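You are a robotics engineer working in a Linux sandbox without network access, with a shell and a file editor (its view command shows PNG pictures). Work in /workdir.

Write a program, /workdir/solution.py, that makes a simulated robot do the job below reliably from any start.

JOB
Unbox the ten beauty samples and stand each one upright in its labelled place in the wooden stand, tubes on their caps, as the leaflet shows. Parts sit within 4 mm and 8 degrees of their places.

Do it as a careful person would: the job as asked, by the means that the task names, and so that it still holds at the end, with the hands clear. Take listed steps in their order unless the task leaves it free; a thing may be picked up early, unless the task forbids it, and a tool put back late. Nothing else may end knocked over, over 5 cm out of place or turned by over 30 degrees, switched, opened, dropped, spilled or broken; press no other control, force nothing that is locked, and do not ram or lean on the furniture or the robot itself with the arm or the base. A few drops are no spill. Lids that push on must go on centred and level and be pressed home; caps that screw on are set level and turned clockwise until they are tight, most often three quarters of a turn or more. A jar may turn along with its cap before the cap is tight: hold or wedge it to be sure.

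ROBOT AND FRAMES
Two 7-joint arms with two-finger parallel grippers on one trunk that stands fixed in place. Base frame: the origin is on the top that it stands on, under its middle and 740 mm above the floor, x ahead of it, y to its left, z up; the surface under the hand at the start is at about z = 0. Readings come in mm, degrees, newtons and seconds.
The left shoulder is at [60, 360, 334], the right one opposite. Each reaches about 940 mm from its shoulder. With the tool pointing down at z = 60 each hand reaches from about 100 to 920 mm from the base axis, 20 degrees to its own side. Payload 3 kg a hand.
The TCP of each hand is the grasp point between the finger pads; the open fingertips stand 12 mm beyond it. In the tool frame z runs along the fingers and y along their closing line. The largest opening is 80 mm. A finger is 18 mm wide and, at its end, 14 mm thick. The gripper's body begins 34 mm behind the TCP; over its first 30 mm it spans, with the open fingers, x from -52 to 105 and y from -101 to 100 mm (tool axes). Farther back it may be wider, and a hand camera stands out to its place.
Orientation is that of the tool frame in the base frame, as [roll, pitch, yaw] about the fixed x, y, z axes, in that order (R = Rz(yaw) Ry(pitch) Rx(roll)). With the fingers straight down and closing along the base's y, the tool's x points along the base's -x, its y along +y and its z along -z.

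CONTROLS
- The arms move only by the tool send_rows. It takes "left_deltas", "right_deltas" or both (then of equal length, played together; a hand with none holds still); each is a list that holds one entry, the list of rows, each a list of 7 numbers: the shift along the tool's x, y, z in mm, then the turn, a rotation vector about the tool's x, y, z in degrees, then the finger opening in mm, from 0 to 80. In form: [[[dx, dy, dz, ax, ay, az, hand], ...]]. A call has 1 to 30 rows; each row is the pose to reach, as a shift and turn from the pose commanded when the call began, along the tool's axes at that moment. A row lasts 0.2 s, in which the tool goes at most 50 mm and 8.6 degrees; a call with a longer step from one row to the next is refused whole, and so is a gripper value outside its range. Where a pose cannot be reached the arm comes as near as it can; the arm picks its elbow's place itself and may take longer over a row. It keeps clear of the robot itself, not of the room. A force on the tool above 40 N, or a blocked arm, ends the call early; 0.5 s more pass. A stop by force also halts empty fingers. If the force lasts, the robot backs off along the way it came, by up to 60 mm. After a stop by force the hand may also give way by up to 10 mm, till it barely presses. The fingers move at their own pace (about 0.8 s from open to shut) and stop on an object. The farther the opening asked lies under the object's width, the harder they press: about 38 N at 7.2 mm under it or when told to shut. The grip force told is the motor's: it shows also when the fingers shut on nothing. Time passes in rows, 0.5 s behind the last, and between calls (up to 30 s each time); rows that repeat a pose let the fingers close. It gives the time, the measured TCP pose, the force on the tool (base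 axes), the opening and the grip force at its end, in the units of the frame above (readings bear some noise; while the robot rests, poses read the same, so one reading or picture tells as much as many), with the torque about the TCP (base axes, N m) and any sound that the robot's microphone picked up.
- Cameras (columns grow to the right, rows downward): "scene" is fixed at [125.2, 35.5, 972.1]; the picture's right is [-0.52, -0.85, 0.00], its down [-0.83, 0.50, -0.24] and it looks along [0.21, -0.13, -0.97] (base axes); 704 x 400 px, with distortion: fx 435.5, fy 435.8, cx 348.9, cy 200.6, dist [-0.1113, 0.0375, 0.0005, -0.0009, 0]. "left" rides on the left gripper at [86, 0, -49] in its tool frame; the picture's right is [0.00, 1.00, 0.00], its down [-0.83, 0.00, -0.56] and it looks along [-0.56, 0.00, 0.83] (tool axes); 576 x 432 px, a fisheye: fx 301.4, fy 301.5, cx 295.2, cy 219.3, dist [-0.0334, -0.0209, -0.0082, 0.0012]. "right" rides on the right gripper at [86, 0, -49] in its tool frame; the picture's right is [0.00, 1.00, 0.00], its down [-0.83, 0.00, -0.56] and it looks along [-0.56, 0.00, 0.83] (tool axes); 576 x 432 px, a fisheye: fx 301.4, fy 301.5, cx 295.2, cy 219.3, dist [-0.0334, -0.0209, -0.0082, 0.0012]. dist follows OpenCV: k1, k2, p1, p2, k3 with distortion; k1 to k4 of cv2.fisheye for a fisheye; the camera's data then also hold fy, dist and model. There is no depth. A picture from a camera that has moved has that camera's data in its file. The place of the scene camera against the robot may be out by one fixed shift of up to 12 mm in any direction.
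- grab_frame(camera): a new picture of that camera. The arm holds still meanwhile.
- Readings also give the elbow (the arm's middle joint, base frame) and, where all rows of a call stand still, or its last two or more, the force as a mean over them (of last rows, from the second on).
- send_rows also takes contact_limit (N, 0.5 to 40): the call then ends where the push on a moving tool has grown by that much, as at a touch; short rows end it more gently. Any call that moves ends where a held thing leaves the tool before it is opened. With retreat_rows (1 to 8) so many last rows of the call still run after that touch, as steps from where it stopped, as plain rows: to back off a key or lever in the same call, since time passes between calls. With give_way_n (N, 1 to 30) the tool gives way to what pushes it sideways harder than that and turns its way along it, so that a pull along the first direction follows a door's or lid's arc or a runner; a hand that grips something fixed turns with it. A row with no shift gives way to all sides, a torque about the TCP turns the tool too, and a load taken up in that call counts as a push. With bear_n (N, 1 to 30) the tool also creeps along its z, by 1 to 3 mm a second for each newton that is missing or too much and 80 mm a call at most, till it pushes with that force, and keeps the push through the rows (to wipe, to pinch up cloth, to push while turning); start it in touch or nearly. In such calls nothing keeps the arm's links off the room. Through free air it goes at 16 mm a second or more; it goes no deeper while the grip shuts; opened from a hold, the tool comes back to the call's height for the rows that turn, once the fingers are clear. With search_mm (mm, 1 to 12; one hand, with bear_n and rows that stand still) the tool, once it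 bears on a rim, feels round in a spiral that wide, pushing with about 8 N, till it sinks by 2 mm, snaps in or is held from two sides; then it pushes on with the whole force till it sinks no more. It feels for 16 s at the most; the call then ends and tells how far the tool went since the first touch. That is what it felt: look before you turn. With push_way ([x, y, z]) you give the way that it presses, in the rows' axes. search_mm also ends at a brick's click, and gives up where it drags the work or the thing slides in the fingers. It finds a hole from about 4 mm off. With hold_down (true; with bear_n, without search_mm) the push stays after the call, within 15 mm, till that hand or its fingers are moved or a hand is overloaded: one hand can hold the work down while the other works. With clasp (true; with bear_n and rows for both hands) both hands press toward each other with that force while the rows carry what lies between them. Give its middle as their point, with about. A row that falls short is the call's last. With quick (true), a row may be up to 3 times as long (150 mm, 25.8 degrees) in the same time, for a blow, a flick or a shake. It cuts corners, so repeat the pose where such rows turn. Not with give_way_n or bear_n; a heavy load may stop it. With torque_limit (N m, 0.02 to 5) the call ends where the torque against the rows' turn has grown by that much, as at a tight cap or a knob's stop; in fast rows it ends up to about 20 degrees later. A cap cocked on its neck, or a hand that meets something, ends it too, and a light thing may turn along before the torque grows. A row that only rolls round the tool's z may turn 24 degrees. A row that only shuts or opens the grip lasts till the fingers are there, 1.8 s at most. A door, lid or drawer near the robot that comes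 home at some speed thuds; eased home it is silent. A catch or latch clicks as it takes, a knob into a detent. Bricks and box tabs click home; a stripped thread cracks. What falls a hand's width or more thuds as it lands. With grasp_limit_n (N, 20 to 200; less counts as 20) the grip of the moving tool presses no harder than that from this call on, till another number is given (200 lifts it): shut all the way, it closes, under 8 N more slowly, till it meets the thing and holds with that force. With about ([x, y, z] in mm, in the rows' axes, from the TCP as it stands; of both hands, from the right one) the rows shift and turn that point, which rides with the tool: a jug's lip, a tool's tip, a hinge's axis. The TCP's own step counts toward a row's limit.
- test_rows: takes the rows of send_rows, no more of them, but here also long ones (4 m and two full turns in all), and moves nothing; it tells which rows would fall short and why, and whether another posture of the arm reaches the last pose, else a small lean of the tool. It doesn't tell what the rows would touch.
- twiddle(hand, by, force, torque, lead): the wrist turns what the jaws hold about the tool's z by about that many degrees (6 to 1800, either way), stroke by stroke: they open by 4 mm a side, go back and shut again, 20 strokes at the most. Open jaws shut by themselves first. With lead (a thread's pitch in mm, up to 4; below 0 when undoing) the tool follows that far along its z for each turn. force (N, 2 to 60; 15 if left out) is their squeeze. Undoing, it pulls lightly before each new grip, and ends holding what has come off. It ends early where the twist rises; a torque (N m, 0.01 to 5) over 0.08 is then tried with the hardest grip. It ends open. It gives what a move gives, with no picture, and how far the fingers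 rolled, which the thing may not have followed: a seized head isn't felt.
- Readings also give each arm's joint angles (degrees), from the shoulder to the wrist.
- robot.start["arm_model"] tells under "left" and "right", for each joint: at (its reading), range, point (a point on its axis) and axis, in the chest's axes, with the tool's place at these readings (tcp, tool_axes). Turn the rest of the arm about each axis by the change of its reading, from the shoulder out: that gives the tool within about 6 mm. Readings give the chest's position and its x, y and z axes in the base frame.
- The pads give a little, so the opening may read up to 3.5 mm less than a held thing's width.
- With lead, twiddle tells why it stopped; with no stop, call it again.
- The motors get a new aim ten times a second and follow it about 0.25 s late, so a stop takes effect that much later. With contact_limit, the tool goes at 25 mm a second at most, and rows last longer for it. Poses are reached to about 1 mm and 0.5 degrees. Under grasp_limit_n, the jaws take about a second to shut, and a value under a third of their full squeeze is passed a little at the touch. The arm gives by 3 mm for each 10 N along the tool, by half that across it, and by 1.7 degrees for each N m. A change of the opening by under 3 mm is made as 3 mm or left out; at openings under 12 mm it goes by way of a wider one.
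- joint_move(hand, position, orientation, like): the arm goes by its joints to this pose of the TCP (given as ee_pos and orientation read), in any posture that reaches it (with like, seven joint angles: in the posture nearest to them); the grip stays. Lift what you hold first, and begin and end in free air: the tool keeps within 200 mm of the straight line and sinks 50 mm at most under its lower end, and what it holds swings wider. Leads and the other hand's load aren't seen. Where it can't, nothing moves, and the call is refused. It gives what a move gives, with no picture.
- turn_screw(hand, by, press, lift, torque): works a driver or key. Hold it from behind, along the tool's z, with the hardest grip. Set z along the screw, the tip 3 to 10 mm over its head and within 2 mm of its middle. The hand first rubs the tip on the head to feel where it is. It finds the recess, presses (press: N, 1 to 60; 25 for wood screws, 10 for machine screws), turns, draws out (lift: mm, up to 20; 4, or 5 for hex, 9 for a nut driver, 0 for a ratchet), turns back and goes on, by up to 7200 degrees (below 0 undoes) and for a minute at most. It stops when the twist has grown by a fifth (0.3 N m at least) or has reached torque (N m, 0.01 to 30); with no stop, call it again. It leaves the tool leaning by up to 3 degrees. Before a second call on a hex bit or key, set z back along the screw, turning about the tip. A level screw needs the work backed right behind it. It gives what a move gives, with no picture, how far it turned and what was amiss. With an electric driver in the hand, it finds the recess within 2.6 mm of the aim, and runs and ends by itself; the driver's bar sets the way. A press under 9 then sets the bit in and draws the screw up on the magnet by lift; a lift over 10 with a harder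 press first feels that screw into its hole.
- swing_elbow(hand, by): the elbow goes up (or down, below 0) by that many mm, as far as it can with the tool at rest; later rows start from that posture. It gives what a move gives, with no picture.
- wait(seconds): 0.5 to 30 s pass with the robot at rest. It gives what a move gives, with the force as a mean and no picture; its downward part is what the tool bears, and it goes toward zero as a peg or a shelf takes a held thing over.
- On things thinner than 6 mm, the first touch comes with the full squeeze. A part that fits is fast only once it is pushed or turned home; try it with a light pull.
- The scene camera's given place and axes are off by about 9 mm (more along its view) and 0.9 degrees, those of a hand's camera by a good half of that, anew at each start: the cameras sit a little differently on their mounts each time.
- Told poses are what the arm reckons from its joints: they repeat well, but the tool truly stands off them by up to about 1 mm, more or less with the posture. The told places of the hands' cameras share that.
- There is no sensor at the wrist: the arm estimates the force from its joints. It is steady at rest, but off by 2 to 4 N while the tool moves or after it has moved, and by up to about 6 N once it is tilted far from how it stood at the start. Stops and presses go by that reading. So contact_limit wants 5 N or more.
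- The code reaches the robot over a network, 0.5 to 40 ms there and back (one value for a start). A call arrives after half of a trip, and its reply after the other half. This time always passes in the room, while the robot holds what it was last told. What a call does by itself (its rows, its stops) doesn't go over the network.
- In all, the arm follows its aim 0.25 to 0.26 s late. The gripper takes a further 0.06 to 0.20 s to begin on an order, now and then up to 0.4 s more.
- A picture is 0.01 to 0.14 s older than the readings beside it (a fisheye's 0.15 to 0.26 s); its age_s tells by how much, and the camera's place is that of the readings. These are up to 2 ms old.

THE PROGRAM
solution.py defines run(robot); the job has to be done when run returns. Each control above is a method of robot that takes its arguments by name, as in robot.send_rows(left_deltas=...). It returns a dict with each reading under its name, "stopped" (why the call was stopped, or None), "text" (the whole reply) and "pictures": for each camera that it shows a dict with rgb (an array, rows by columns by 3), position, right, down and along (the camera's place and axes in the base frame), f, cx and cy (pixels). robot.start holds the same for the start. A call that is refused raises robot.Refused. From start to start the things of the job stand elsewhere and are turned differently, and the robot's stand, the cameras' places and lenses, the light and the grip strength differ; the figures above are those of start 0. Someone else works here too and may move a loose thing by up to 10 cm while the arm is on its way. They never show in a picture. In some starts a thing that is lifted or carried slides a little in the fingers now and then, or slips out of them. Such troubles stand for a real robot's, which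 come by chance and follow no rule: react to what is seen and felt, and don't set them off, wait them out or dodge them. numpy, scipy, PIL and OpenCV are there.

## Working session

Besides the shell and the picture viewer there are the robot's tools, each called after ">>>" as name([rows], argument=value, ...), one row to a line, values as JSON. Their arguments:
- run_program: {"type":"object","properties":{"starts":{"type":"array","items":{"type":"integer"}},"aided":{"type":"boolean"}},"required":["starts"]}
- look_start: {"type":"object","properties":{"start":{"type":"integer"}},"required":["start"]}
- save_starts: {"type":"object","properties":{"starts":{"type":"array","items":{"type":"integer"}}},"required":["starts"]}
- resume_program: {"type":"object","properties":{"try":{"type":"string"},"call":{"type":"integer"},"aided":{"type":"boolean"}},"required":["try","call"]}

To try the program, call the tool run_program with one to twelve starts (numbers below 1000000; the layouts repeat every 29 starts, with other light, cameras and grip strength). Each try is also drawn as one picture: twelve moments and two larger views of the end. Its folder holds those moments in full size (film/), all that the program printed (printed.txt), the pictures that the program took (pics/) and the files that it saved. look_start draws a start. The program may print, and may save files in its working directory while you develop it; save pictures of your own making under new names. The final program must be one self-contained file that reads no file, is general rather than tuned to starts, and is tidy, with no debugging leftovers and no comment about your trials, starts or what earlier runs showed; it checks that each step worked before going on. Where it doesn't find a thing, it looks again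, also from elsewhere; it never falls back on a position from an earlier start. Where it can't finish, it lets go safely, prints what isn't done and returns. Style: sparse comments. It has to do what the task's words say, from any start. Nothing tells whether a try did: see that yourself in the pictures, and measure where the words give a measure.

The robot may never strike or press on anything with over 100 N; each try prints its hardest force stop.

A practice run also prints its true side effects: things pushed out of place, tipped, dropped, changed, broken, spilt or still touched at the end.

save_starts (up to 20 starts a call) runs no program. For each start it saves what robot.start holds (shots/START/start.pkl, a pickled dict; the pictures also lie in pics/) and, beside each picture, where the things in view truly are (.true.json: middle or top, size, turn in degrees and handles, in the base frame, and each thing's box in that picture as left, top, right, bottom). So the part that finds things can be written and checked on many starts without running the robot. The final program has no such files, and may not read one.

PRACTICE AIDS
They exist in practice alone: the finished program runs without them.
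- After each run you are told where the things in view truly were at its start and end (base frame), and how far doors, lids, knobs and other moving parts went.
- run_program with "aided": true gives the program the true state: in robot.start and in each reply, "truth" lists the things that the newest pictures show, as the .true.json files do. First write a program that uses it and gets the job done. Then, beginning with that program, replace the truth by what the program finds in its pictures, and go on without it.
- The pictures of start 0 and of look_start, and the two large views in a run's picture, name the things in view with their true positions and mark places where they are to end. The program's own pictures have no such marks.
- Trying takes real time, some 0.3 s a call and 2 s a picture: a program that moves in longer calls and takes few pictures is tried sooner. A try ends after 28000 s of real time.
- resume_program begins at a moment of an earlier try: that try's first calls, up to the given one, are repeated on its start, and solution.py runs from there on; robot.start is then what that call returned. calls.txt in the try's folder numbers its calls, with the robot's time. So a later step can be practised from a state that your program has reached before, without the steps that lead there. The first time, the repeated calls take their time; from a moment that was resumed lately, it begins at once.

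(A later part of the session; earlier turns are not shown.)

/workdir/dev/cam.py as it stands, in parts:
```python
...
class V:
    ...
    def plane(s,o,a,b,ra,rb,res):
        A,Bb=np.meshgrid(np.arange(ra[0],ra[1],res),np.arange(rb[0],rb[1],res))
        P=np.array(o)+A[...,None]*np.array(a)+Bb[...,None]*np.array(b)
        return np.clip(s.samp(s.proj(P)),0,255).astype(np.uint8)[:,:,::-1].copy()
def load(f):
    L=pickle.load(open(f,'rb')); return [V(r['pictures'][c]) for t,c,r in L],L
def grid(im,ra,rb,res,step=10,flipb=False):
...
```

```bash
cd /workdir; d=$(ls -d runs/* | tail -1); echo $d; grep -E "snap|stopped|reach" $d/printed.txt | cut -c1-200; grep -o "op [0-9.]* [34][0-9]" $d/printed.txt | uniq | tr '\n' ' '; cd dev; python3 -c "
from cam import *
Vs,L=load('../$d/log.pkl')
ims=[]
for i,(t,c,r) in enumerate(L):
    if t.startswith('side'):
        p=np.array(r['state']['right_ee_pos']); ra=(-25,25) if i<13 else (-90,25); rb=(-15,80)
        ims.append(grid(np.clip(Vs[i].plane(p,[-1,0,0],[0,0,-1],ra,rb,.2)*1.3,0,255).astype(np.uint8),ra,rb,.2))
V2,L2=load('../runs/005_start2/log.pkl')
i2=[]
for i in (3,10,17):
    p=np.array(L2[i][2]['state']['right_ee_pos']); ra=(-25,25); rb=(-20,105)
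    i2.append(grid(np.clip(V2[i].plane(p,[-1,0,0],[0,0,-1],ra,rb,.2)*1.3,0,255).astype(np.uint8),ra,rb,.2))
for i in (14,17):
    i2.append(cv2.resize(Vs[i].rgb[::-1,::-1,::-1],(576,432))); i2[-1]=np.pad(i2[-1],((0,625-432),(0,0),(0,0)))
a=np.hstack(ims);b=np.hstack(i2);w=max(a.shape[1],b.shape[1])
cv2.imwrite('../v/m.png',np.vstack([np.pad(x,((0,0),(0,w-x.shape[1]),(0,0))) for x in(a,b)]))
"
```

```text
runs/009_start2
  snap 0 cal left []
  snap 1 cal left []
  snap 2 cal left []
  snap 3 cal left []
  snap 4 pre polish right [([384.0, 25.0, 38.0], -90.0, 0, [4.0, 72.0])]
  snap 5 held polish right [([399.0, -60.0, 298.0], -90.0, 0, [264.0, 332.0])]
  snap 6 side polish left [([399.0, -60.0, 298.0], -90.0, 0, [264.0, 332.0])]
  snap 7 pre lipstick right [([384.0, 90.0, 39.0], -90.0, 0, [4.0, 74.0])]
  snap 8 held lipstick right [([400.0, -60.0, 295.0], -90.0, 0, [260.0, 330.0])]
  snap 9 side lipstick left [([400.0, -60.0, 295.0], -90.0, 0, [260.0, 330.0])]
r [384.  90.  72.] err [-0.3 -0.1  2.4] [-0.1  0.  -0. ] stopped in row 1 (right hand): the force on the tool changed by as much as was asked; the  q [-74 -41 130 122  51  41  21] F [0.8, 2.3, 2.1] op
    jm('right',[g[0],g[1],250],R); b.move('right',np.array(g)+[0,0,45],op=op,hold=1); b.snap('right','pre '+name,name)
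op 13.6 40 op 13.6 39 op 13.6 40 op 13.6 39 op 13.6 40 op 19.0 40 op 19.0 39 op 19.0 40 Traceback (most recent call last):
  File "<string>", line 3, in <module>
    Vs,L=load('../runs/009_start2/log.pkl')
         ~~~~^^^^^^^^^^^^^^^^^^^^^^^^^^^^^^
  File "/workdir/dev/cam.py", line 26, in load
    L=pickle.load(open(f,'rb')); return [V(r['pictures'][c]) for t,c,r in L],L
                  ~~~~^^^^^^^^
FileNotFoundError: [Errno 2] No such file or directory: '../runs/009_start2/log.pkl'
```

View /workdir/v/m.png

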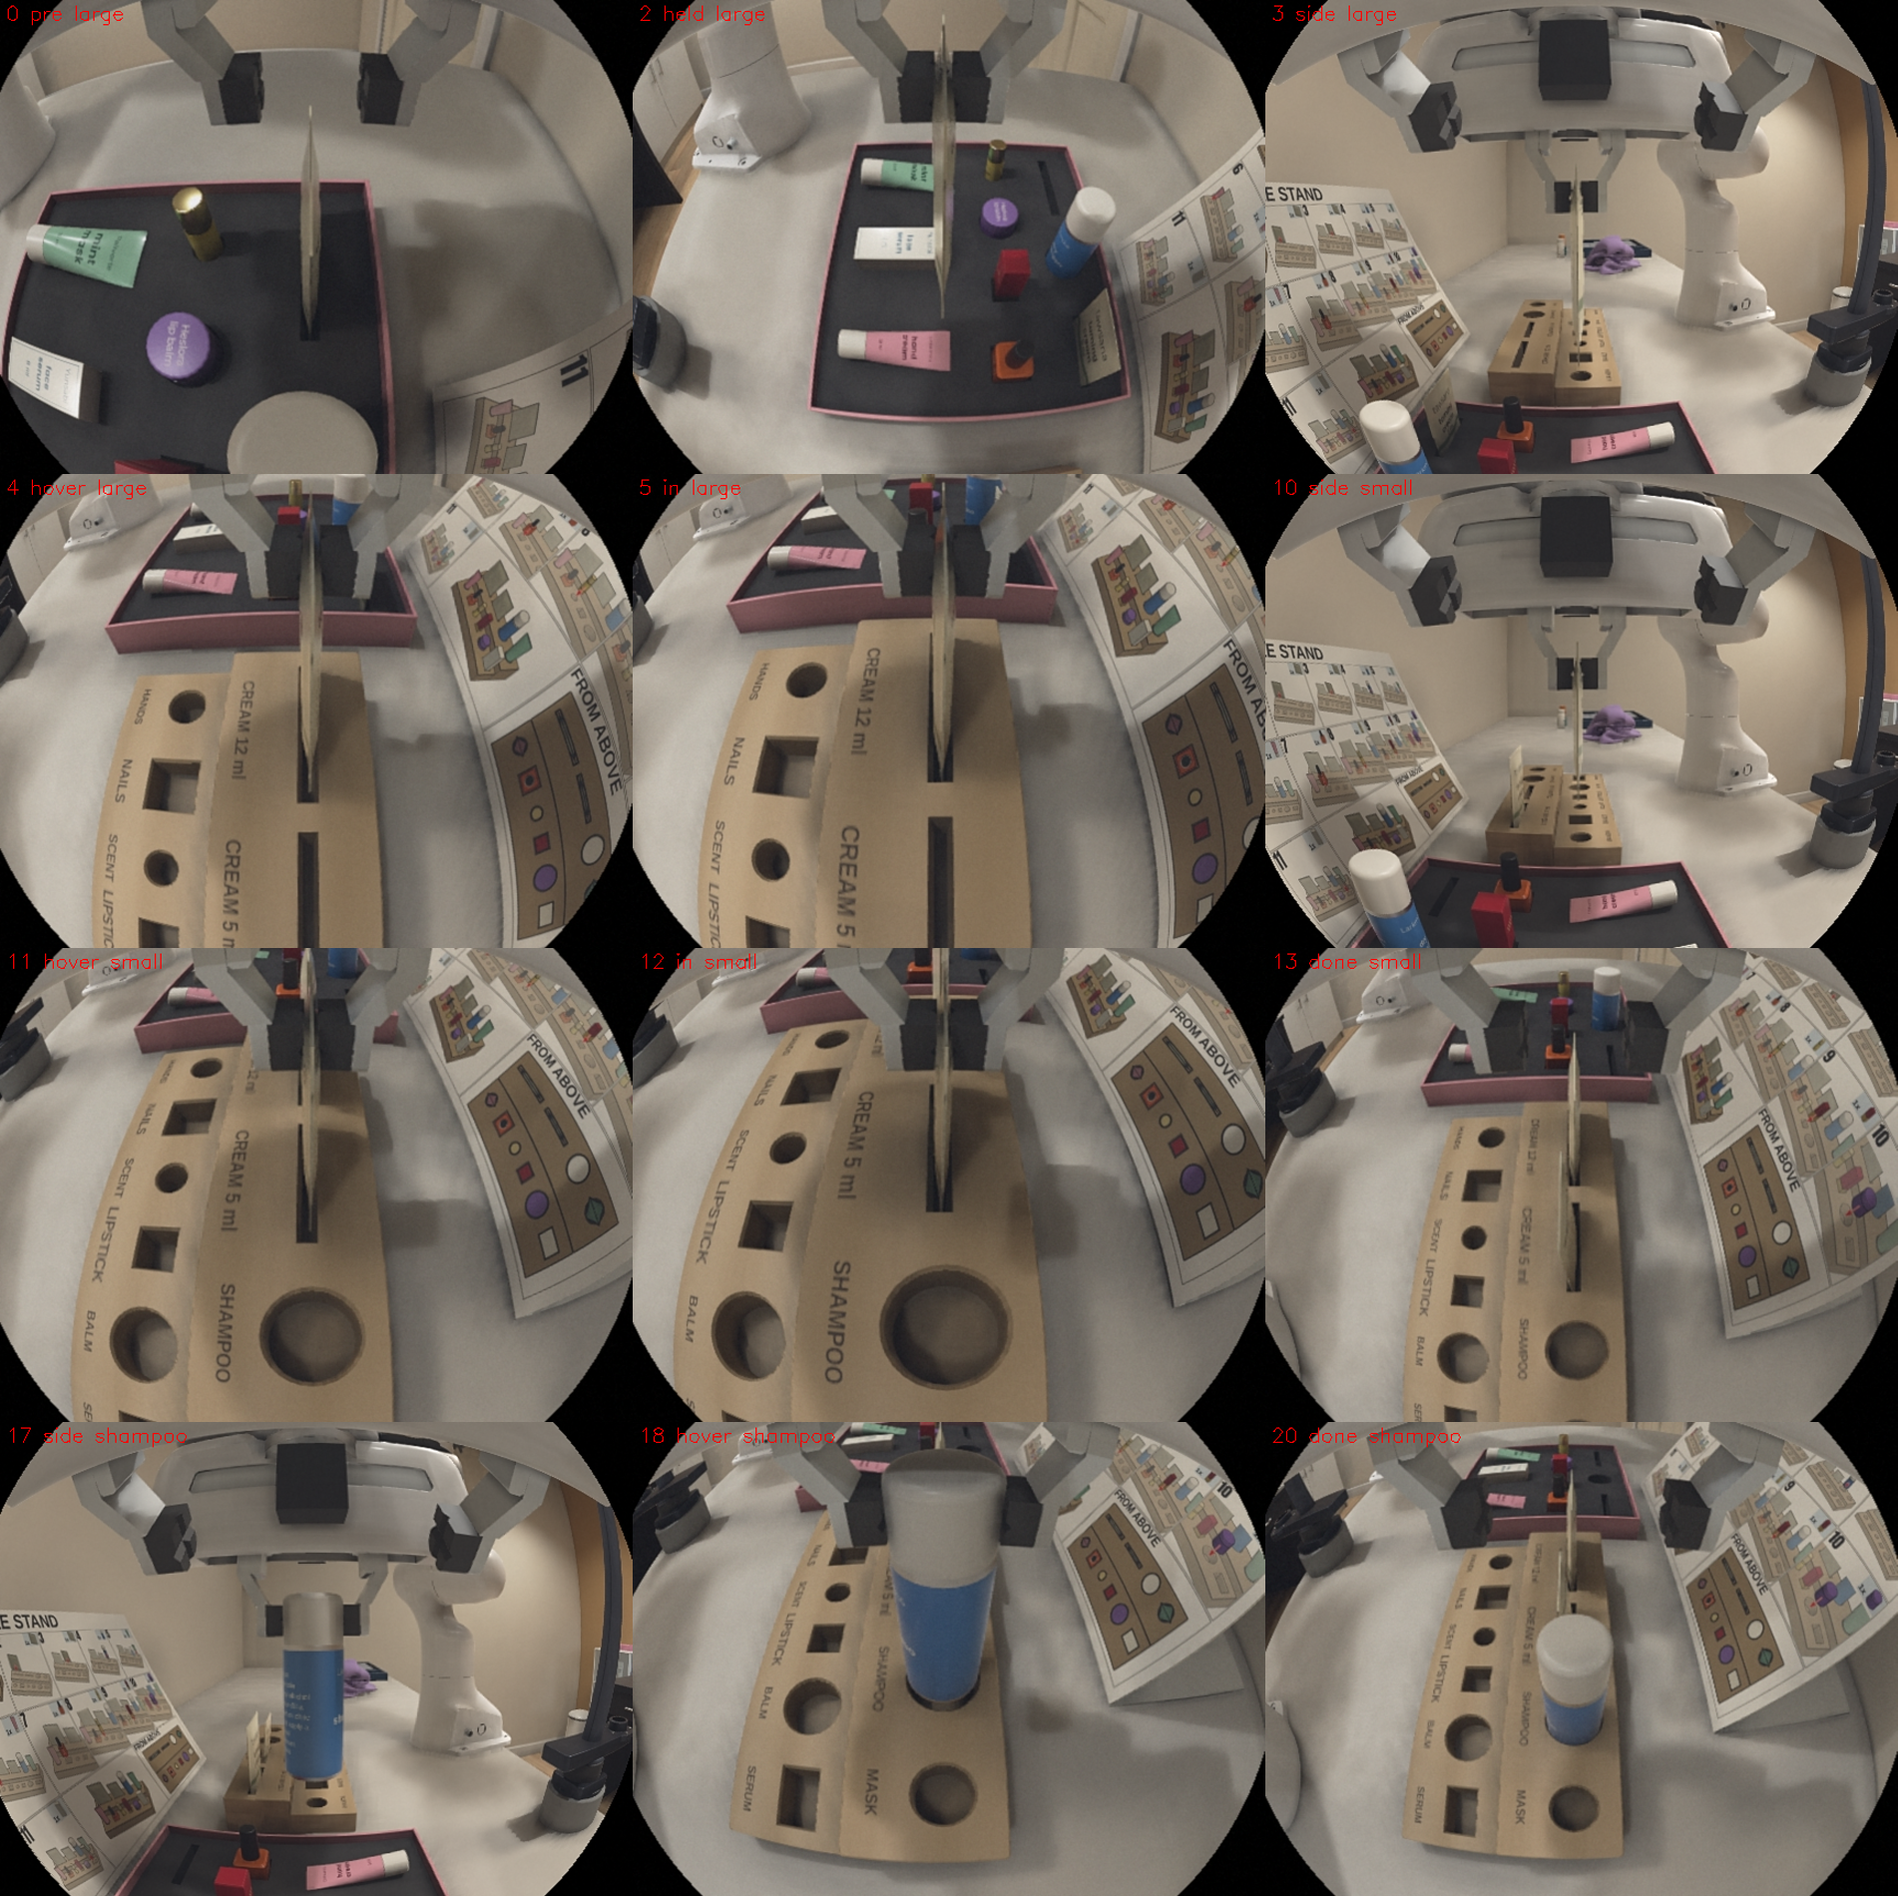

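```bash
cd /workdir; ls; ls dev runs shots | head -100; cat dev/lib1.py dev/kin.py
```

```text
dev
pics
runs
shots
solution.py
start0
truth.txt
v
dev:
ba0.py
cam.py
e1.py
e2.py
e3.py
e4.py
e5.py
kin.py
lib0.py
lib1.py
sheet.py

runs:
003_start3
004_start2
005_start2
006_start2
007_start14
008_start14
009_start2

shots:
0
1
10
11
12
13
14
15
16
17
18
19
2
20
21
22
23
24
25
26
27
28
29
3
30
31
32
33
34
35
36
37
38
39
4
5
6
7
8
9
import numpy as np, pickle, time, os, sys
from scipy.spatial.transform import Rotation as Rot
def rpy(o): return Rot.from_euler('xyz', o, degrees=True).as_matrix()
def rz(a): return Rot.from_euler('z', a, degrees=True).as_matrix()
def ry(a): return Rot.from_euler('y', a, degrees=True).as_matrix()
def rx(a): return Rot.from_euler('x', a, degrees=True).as_matrix()
DOWN = np.diag([-1.,1,-1])
np.set_printoptions(precision=2,suppress=True,linewidth=200)
class B:
    def __init__(s, robot):
        s.r=robot; s.last=robot.start; s.log=[]
        s.op={h:min(80,round(robot.start[h+'_opening'])) for h in ('left','right')}
        s.cmd={h:s.pose(h) for h in s.op}
    def pose(s,h): return np.array(s.last[h+'_ee_pos']), rpy(s.last[h+'_orientation'])
    def move(s,h,p=None,R=None,op=None,step=45,hold=0,**kw):
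        if op is not None: s.op[h]=op
        p0,R0=s.cmd[h]
        p=p0 if p is None else np.array(p,float); R=R0 if R is None else R
        d=R0.T@(p-p0); w=Rot.from_matrix(R0.T@R).as_rotvec(degrees=True)
        n=max(1,int(np.ceil(max(np.linalg.norm(d)/step,np.linalg.norm(w)/8))))
        rows=[[*(d*k/n),*(w*k/n),s.op[h]] for k in range(1,n+1)]
        rows+= [rows[-1]]*hold
        s.last=s.r.send_rows(**{h+'_deltas':[[[float(x) for x in r] for r in rows[:30]]]},**kw)
        p1,R1=s.pose(h)
        s.cmd[h]=(p,R) if not s.last['stopped'] and np.linalg.norm(p1-p)<4 else (p1,R1)
        print(h[0],np.round(p,1),'err',np.round(p1-p,2),np.round(Rot.from_matrix(R1@R.T).as_rotvec(degrees=True),1),(s.last['stopped'] or '')[:90],'q',np.round(s.last[h+'_joint angles']).astype(int),'F',s.last[h+'_force'],'op',s.last[h+'_opening'],s.last[h+'_grip_force'],'t',s.last['t'],{k:v for k,v in s.last.items() if k not in s.r.start and 'allow' not in k and 'mean' not in k and 'stopped' not in k} or '')
        return s.last
    def snap(s,c,tag='',name=None):
        r=s.r.grab_frame(camera=c); r['state']={k:v for k,v in s.last.items() if k not in('pictures','truth')}
        s.log.append((tag,c,r)); print('  snap',len(s.log)-1,tag,c,[(t['centre'],t['yaw'],t['tilt'],t['foot_top_z']) for t in r.get('truth',[]) if name and name in t['name']])
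        return r
    def save(s,n='log.pkl'): pickle.dump(s.log,open(n,'wb'))
def look(b,h,target,dist,az,el,tag,name=None):
    R=rz(az)@ry(-(el-34.2))@DOWN
    along=R@np.array([-0.562,0,0.827])
    c=np.array(target)-along*dist
    p=c-R@np.array([86,0,-49.])
    b.move(h,p,R,hold=1); b.snap(h,tag,name)
import numpy as np
def rot(axis,deg):
    a=np.radians(np.asarray(deg,float)); c,s=np.cos(a),np.sin(a); R=np.zeros(a.shape+(3,3)); i,j=(axis+1)%3,(axis+2)%3
    R[...,axis,axis]=1; R[...,i,i]=R[...,j,j]=c; R[...,j,i]=s; R[...,i,j]=-s
    return R
def mv(R,v): return np.einsum('...ij,...j->...i',R,np.asarray(v,float))
def T(R): return np.swapaxes(R,-1,-2)
LIM=np.array([[-164.0, 164.0], [-99.0, 99.0], [-164.0, 164.0], [6.0, 174.0], [-164.0, 164.0], [-33.0, 179.0], [-209.0, 119.0]])
class Kin:
    def __init__(s,h):
        s.sign=np.array([1,1,1,1,1,1,1.]) if h=='right' else np.array([-1,1,-1,1,-1,1,-1.])
        s.S=np.array([60,-360 if h=='right' else 360,334.])
    def frames(s,q):
        q=np.asarray(q,float)*s.sign; Rs=[]; R=np.eye(3)
        for i in range(7): R=R@rot(2-i%2,q[...,i]); Rs.append(R)
        E=s.S+mv(Rs[2],[82.5,0,316]); W=E+mv(Rs[3],[-82.5,0,384]); P=W+mv(Rs[5],[-88,0,207])
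        return Rs,E,W,P
    def fk(s,q):
        Rs,E,W,P=s.frames(q); return P,Rs[6]
    def ik(s,p,R,step=3):
        q7=np.arange(LIM[6,0]+1,LIM[6,1],step); R6=R@rot(2,-q7*s.sign[6]); D=p-mv(R6,[-88,0,207])-s.S
        L1,L2=np.hypot(82.5,316),np.hypot(82.5,384)
        with np.errstate(invalid='ignore'):
            q4=26.757+np.degrees(np.arccos(((D*D).sum(-1)-L1*L1-L2*L2)/(2*L1*L2)))
            D4=mv(rot(1,-q4),[82.5,0,316])+[-82.5,0,384]; D6=mv(T(R6),D); out=[]
            for a in(1,-1):
                q6=np.degrees(a*np.arccos(D4[:,2]/np.hypot(D6[:,0],D6[:,2]))-np.arctan2(D6[:,0],D6[:,2])); q6=(q6+107)%360-107
                D5=mv(rot(1,q6),D6); q5=np.degrees(np.arctan2(-D5[:,1]/D4[:,0],D5[:,0]/D4[:,0]))
                R3=R6@rot(1,-q6)@rot(2,-q5)@rot(1,-q4)
                for b in(1,-1):
                    q=np.c_[np.degrees([np.arctan2(b*R3[:,1,2],b*R3[:,0,2]),b*np.arccos(np.clip(R3[:,2,2],-1,1)),np.arctan2(b*R3[:,2,1],-b*R3[:,2,0])]).T,q4,q5,q6,q7*s.sign[6]]
                    out.append(q*s.sign)
        q=np.vstack(out); return q[margin(q)>0]
def margin(q): return np.minimum(q-LIM[:,0],LIM[:,1]-q).min(-1)
```

```bash
cd /workdir; cat dev/cam.py dev/sheet.py dev/ba0.py; cat shots/2/pics/000_scene.true.json | head -c 5000; ls shots/2/pics
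```

```text
import numpy as np, cv2, pickle
from scipy.spatial.transform import Rotation as Rot
class V:
    def __init__(s,p):
        s.rgb=p['rgb']; s.C0=np.array(p['position'],float); R=np.array([p['right'],p['down'],p['along']],float).T
        u,_,vt=np.linalg.svd(R); s.R0=u@vt; s.f=np.array([p['f'],p['fy']]); s.c=np.array([p['cx'],p['cy']]); s.k=np.array(p['dist']); s.set(np.zeros(6)); s.fs=1; s.dc=np.zeros(2)
        s.im=s.rgb.astype(np.float32)
    def set(s,d): s.R=s.R0@Rot.from_rotvec(d[3:6],degrees=True).as_matrix(); s.C=s.C0+s.R0@d[:3]
    def proj(s,P):
        q=(P-s.C)@s.R; r=np.hypot(q[...,0],q[...,1])+1e-9; t=np.arctan2(r,q[...,2]); t2=t*t; k=s.k
        td=t*(1+t2*(k[0]+t2*(k[1]+t2*(k[2]+t2*k[3]))))
        return q[...,:2]*(td/r)[...,None]*s.f*s.fs+s.c+s.dc
    def ray(s,uv):
        m=(np.asarray(uv,float)-s.c-s.dc)/s.f/s.fs; td=np.linalg.norm(m,axis=-1)+1e-12; t=td.copy(); k=s.k
        for _ in range(20):
            t2=t*t; t=td/(1+t2*(k[0]+t2*(k[1]+t2*(k[2]+t2*k[3]))))
        return np.concatenate([m*(np.sin(t)/td)[...,None],np.cos(t)[...,None]],-1)@s.R.T
    def samp(s,uv,im=None):
        im=s.im if im is None else im
        uv=uv.astype(np.float32); return cv2.remap(im,uv[...,0],uv[...,1],cv2.INTER_CUBIC)
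    def plane(s,o,a,b,ra,rb,res):
        A,Bb=np.meshgrid(np.arange(ra[0],ra[1],res),np.arange(rb[0],rb[1],res))
        P=np.array(o)+A[...,None]*np.array(a)+Bb[...,None]*np.array(b)
        return np.clip(s.samp(s.proj(P)),0,255).astype(np.uint8)[:,:,::-1].copy()
def load(f):
    L=pickle.load(open(f,'rb')); return [V(r['pictures'][c]) for t,c,r in L],L
def grid(im,ra,rb,res,step=10,flipb=False):
    for a in range(int(np.ceil(ra[0]/step))*step,int(ra[1]),step):
        x=int(round((a-ra[0])/res)); cv2.line(im,(x,0),(x,6),(0,0,255),1); cv2.line(im,(x,im.shape[0]-6),(x,im.shape[0]),(0,0,255),1)
        if a%(2*step)==0: cv2.putText(im,str(a),(x-10,18),0,.4,(0,0,255),1)
        for b in range(int(np.ceil(rb[0]/step))*step,int(rb[1]),step):
            y=int(round((b-rb[0])/res)); cv2.circle(im,(x,y),1,(0,255,255),-1)
    for b in range(int(np.ceil(rb[0]/step))*step,int(rb[1]),step):
        y=int(round((b-rb[0])/res)); cv2.putText(im,str(b),(0,y+4),0,.4,(0,0,255),1)
    return im
import pickle,sys,cv2,numpy as np
def sheet(ims,cols,out,scale=1):
    ims=[cv2.resize(i,None,fx=scale,fy=scale,interpolation=cv2.INTER_CUBIC if scale>1 else cv2.INTER_AREA) if scale!=1 else i for i in ims]
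    H=max(i.shape[0] for i in ims);W=max(i.shape[1] for i in ims)
    ims=[np.pad(i,((0,H-i.shape[0]),(0,W-i.shape[1]),(0,0))) for i in ims]
    while len(ims)%cols: ims.append(np.zeros_like(ims[0]))
    cv2.imwrite(out,np.vstack([np.hstack(ims[i:i+cols]) for i in range(0,len(ims),cols)]))
if __name__=='__main__':
    L=pickle.load(open(sys.argv[1],'rb')); idx=eval(sys.argv[2]); cols=int(sys.argv[3]); sc=float(sys.argv[4]); rot=len(sys.argv)>5
    ims=[]
    for i in idx:
        tag,c,r=L[i]; im=r['pictures'][c]['rgb'][:,:,::-1].copy()
        if rot: im=im[::-1,::-1].copy()
        cv2.putText(im,f'{i} {tag}',(5,18),0,.6,(0,0,255),1); ims.append(im)
    sheet(ims,cols,'v/m.png',sc)
from cam import *
from scipy.optimize import least_squares
Vs,L=load('../runs/004_start2/log.pkl')
use=[0,1,2,3,4,5,6,7]
H0=np.array([[45,98.5,9,80],[45,12,8,65],[45,-58.5,38,38],[45,-119,29.5,29.5],[-30,123.5,24.5,24.5],[-30,71.5,30.5,30.5],[-30,24,20,20],[-30,-18.5,22.5,22.5],[-30,-67.5,36.5,36.5],[-30,-123,22.5,34.5]])
rnd=[0,0,1,1,1,0,1,0,1,0]
def model(H,z):
    P=[];T=[]
    for i,(x,y,a,b) in enumerate(H):
        zz=z[0] if i<4 else z[1]
        if rnd[i]:
            t=np.arange(24)*np.pi/12; n=np.c_[np.cos(t),np.sin(t),0*t]; P.append(n*[a/2,b/2,0]+[x,y,zz]); T.append(n)
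        else:
            for sx,sy in((1,0),(-1,0),(0,1),(0,-1)):
                m=int(max(3,(H0[i,3] if sx else H0[i,2])/4)); t=np.linspace(-.38,.38,m)
                P.append(np.c_[x+sx*a/2+abs(sy)*t*a,y+sy*b/2+abs(sx)*t*b,0*t+zz]); T.append(np.tile([sx,sy,0],(m,1)))
    t=np.linspace(-1,1,12)
    for sy in(1,-1):
        P.append(np.c_[37+30*t,0*t+sy*150,0*t+z[0]]);T.append(np.tile([0,-sy,0],(12,1)))
        P.append(np.c_[-40+28*t,0*t+sy*150,0*t+z[1]]);T.append(np.tile([0,-sy,0],(12,1)))
    P.append(np.c_[75+0*t,140*t,0*t+z[0]]);T.append(np.tile([-1,0,0],(12,1)))
    return np.vstack(P),np.vstack(T).astype(float)
def unpack(x): return x[:6],x[6:9],x[9:49].reshape(10,4),x[49:51],x[51:54],x[54:].reshape(-1,6)
def pts(x):
    d,s,H,z,k,pv=unpack(x); P,T=model(H,z); R=Rot.from_euler('z',s[2],degrees=True).as_matrix(); P=P@R.T+[356+s[0],-220+s[1],0]; T=T@R.T
    out=[]
    for j,i in enumerate(use):
        v=Vs[i]; v.set(d+pv[j]); v.fs=1+k[0]/100; v.dc=k[1:]; out.append((v.proj(P),v.proj(P+.1*np.cross(T,[0,0,1])),v.proj(P+.1*T)))
    return out
x=np.r_[np.zeros(9),H0.ravel(),46,28,0,0,0,np.zeros(6*len(use))]
for it,rad in enumerate((7,5,3,2,2)):
    M=[]
    for i,(u,ut,un) in zip(use,pts(x)):
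        v=Vs[i]; t=ut-u; n=np.c_[t[:,1],-t[:,0]]; n/=np.linalg.norm(n,axis=1)[:,None]; n*=np.sign(((un-u)*n).sum(1))[:,None]
        s=np.arange(-rad-1,rad+1.01,.25); ch=cv2.GaussianBlur(v.im[...,0]-.6*v.im[...,2],(0,0),.6)
        pr=v.samp(u[:,None]+s[None,:,None]*n[:,None],ch); g=pr[:,4:]-pr[:,:-4]; ss=s[2:-2]
        k=np.clip(g.argmax(1),1,g.shape[1]-2); a,b,c=[g[np.arange(len(g)),k+o] for o in(-1,0,1)]
        off=ss[k]+.25*np.clip(.5*(a-c)/(a-2*b+c-1e-6),-1,1); ok=(b>4)&(u[:,0]>5)&(u[:,0]<570)&(u[:,1]>5)&(u[:,1]<290)&(abs(off)<rad)
        M.append((u+off[:,None]*n,n,ok))
    def res(x):
        d,s,H,z,k,pv=unpack(x)
        r=[(((u-m)*n).sum(1))[ok]/.3 for (u,_,_),(m,n,ok) in zip(pts(x),M)]
        return np.concatenate(r+[(pv/[.3,.3,.3,.05,.05,.05]).ravel(),d/[5,5,5,.5,.5,.5],k/[.5,2,2],(H-H0).ravel()/(.1 if it<2 else 10),(z-[46,28])/[.05,3]])
    o=least_squares(res,x,loss='soft_l1'); x=o.x; print(it,np.median(abs(o.fun))*.3)
np.set_printoptions(precision=2,suppress=True)
for a in unpack(x): print(a)
{"time_s": 0.0, "things": [{"name": "large taming cream sachet", "centre": [446.0, 210.0, 54.0], "size": [75.0, 8.0, 100.0], "yaw": -90.0, "tilt": 0, "foot_top_z": [4.0, 104.0], "box": [179, 180, 226, 208]}, {"name": "small taming cream sachet", "centre": [446.0, 30.0, 44.0], "size": [60.0, 6.0, 80.0], "yaw": -90.0, "tilt": 0, "foot_top_z": [4.0, 84.0], "box": [268, 143, 298, 167]}, {"name": "dry shampoo can", "centre": [444.0, 117.0, 57.0], "size": [35.0, 35.0, 106.0], "yaw": -90.0, "tilt": 0, "foot_top_z": [4.0, 110.0], "box": [231, 159, 257, 188]}, {"name": "mint mask tube", "centre": [295.0, 215.0, 33.0], "size": [39.0, 27.0, 95.0], "yaw": -90.0, "tilt": 99, "foot_top_z": [12.0, 54.0], "box": [219, 239, 251, 287]}, {"name": "mini hand cream tube", "centre": [294.0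, 37.0, 32.0], "size": [32.0, 22.0, 85.0], "yaw": -90.0, "tilt": 99, "foot_top_z": [14.0, 49.0], "box": [299, 201, 329, 242]}, {"name": "square polish bottle", "centre": [384.0, 25.0, 38.0], "size": [28.0, 28.0, 68.0], "yaw": -90.0, "tilt": 0, "foot_top_z": [4.0, 72.0], "box": [291, 173, 310, 192]}, {"name": "scent vial", "centre": [386.0, 225.0, 36.0], "size": [17.0, 17.0, 64.0], "yaw": -90.0, "tilt": 0, "foot_top_z": [4.0, 68.0], "box": [204, 219, 219, 231]}, {"name": "square lipstick", "centre": [384.0, 90.0, 39.0], "size": [20.0, 20.0, 70.0], "yaw": -90.0, "tilt": 0, "foot_top_z": [4.0, 74.0], "box": [262, 185, 280, 203]}, {"name": "lip balm pot", "centre": [384.0, 160.0, 23.0], "size": [34.0, 34.0, 38.0], "yaw": -90.0, "tilt": 0, "foot_top_z": [4.0, 42.0], "box": [232, 203, 251, 222]}, {"name": "serum carton", "centre": [293.0, 125.0, 34.0], "size": [32.0, 20.0, 75.0], "yaw": -90.0, "tilt": 90, "foot_top_z": [24.0, 44.0], "box": [261, 222, 292, 263]}, {"name": "sample stand leaflet", "centre": [612.0, -66.0, 133.0], "size": [420.0, 193.0, 265.0], "yaw": -90.0, "tilt": 0, "foot_top_z": [0.0, 265.0], "box": [151, 10, 393, 159]}, {"name": "open july box", "centre": [356.0, 125.0, 17.0], "size": [290.0, 256.0, 34.0], "yaw": -90.0, "tilt": 0, "foot_top_z": [0.0, 34.0], "box": [175, 132, 355, 307]}, {"name": "sample stand", "centre": [356.0, -220.0, 23.0], "size": [300.0, 150.0, 46.0], "yaw": -90.0, "tilt": 0, "foot_top_z": [0.0, 46.0], "box": [330, 79, 485, 206]}]}000_left.json
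000_left.png
000_left.true.json
000_right.json
000_right.png
000_right.true.json
000_scene.json
000_scene.png
000_scene.true.json
```

```bash
cd /workdir; python3 dev/sheet.py runs/004_start2/log.pkl "[0,1,2,8,10,11,12,13,14]" 3 1 r; cat truth.txt | head -40
```

```text
--- 0
   large taming cream sachet    [446.0, 160.0, 54.0] [75.0, 8.0, 100.0] -90.0 0 [4.0, 104.0] 
   small taming cream sachet    [446.0, -20.0, 44.0] [60.0, 6.0, 80.0] -90.0 0 [4.0, 84.0] 
   dry shampoo can              [444.0, 67.0, 57.0] [35.0, 35.0, 106.0] -90.0 0 [4.0, 110.0] 
   mint mask tube               [295.0, 165.0, 33.0] [39.0, 27.0, 95.0] -90.0 99 [12.0, 54.0] 
   mini hand cream tube         [294.0, -13.0, 32.0] [32.0, 22.0, 85.0] -90.0 99 [14.0, 49.0] 
   square polish bottle         [384.0, -25.0, 38.0] [28.0, 28.0, 68.0] -90.0 0 [4.0, 72.0] 
   scent vial                   [386.0, 175.0, 36.0] [17.0, 17.0, 64.0] -90.0 0 [4.0, 68.0] 
   square lipstick              [335.0, -90.0, 35.0] [20.0, 20.0, 70.0] -166.0 0 [0.0, 70.0] 
   lip balm pot                 [384.0, 110.0, 23.0] [34.0, 34.0, 38.0] -90.0 0 [4.0, 42.0] 
   serum carton                 [293.0, 75.0, 34.0] [32.0, 20.0, 75.0] -90.0 90 [24.0, 44.0] 
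   sample stand leaflet         [610.0, -89.0, 133.0] [420.0, 193.0, 265.0] -89.0 0 [0.0, 265.0] 
   sample stand                 [356.0, -270.0, 23.0] [300.0, 150.0, 46.0] -90.0 0 [0.0, 46.0] 
   open july box                [356.0, 75.0, 17.0] [290.0, 256.0, 34.0] -90.0 0 [0.0, 34.0] 
--- 1
   large taming cream sachet    [396.0, 210.0, 54.0] [75.0, 8.0, 100.0] -90.0 0 [4.0, 104.0] 
   small taming cream sachet    [396.0, 30.0, 44.0] [60.0, 6.0, 80.0] -90.0 0 [4.0, 84.0] 
   dry shampoo can              [394.0, 117.0, 57.0] [35.0, 35.0, 106.0] -90.0 0 [4.0, 110.0] 
   mint mask tube               [245.0, 215.0, 33.0] [39.0, 27.0, 95.0] -90.0 99 [12.0, 54.0] 
   mini hand cream tube         [244.0, 37.0, 32.0] [32.0, 22.0, 85.0] -90.0 99 [14.0, 49.0] 
   square polish bottle         [334.0, 25.0, 38.0] [28.0, 28.0, 68.0] -90.0 0 [4.0, 72.0] 
   scent vial                   [336.0, 225.0, 36.0] [17.0, 17.0, 64.0] -90.0 0 [4.0, 68.0] 
   square lipstick              [272.0, -40.0, 35.0] [20.0, 20.0, 70.0] -21.0 0 [0.0, 70.0] 
   lip balm pot                 [334.0, 160.0, 23.0] [34.0, 34.0, 38.0] -90.0 0 [4.0, 42.0] 
   serum carton                 [243.0, 125.0, 34.0] [32.0, 20.0, 75.0] -90.0 90 [24.0, 44.0] 
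   sample stand leaflet         [560.0, -70.0, 133.0] [420.0, 193.0, 265.0] -88.0 0 [0.0, 265.0] 
   sample stand                 [306.0, -220.0, 23.0] [300.0, 150.0, 46.0] -90.0 0 [0.0, 46.0] 
   open july box                [306.0, 125.0, 17.0] [290.0, 256.0, 34.0] -90.0 0 [0.0, 34.0] 
--- 2
   large taming cream sachet    [446.0, 210.0, 54.0] [75.0, 8.0, 100.0] -90.0 0 [4.0, 104.0] 
   small taming cream sachet    [446.0, 30.0, 44.0] [60.0, 6.0, 80.0] -90.0 0 [4.0, 84.0] 
   dry shampoo can              [444.0, 117.0, 57.0] [35.0, 35.0, 106.0] -90.0 0 [4.0, 110.0] 
   mint mask tube               [295.0, 215.0, 33.0] [39.0, 27.0, 95.0] -90.0 99 [12.0, 54.0] 
   mini hand cream tube         [294.0, 37.0, 32.0] [32.0, 22.0, 85.0] -90.0 99 [14.0, 49.0] 
   square polish bottle         [384.0, 25.0, 38.0] [28.0, 28.0, 68.0] -90.0 0 [4.0, 72.0] 
   scent vial                   [386.0, 225.0, 36.0] [17.0, 17.0, 64.0] -90.0 0 [4.0, 68.0] 
   square lipstick              [384.0, 90.0, 39.0] [20.0, 20.0, 70.0] -90.0 0 [4.0, 74.0] 
   lip balm pot                 [384.0, 160.0, 23.0] [34.0, 34.0, 38.0] -90.0 0 [4.0, 42.0] 
   serum carton                 [293.0, 125.0, 34.0] [32.0, 20.0, 75.0] -90.0 90 [24.0, 44.0] 
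   sample stand leaflet         [612.0, -66.0, 133.0] [420.0, 193.0, 265.0] -90.0 0 [0.0, 265.0] 
```

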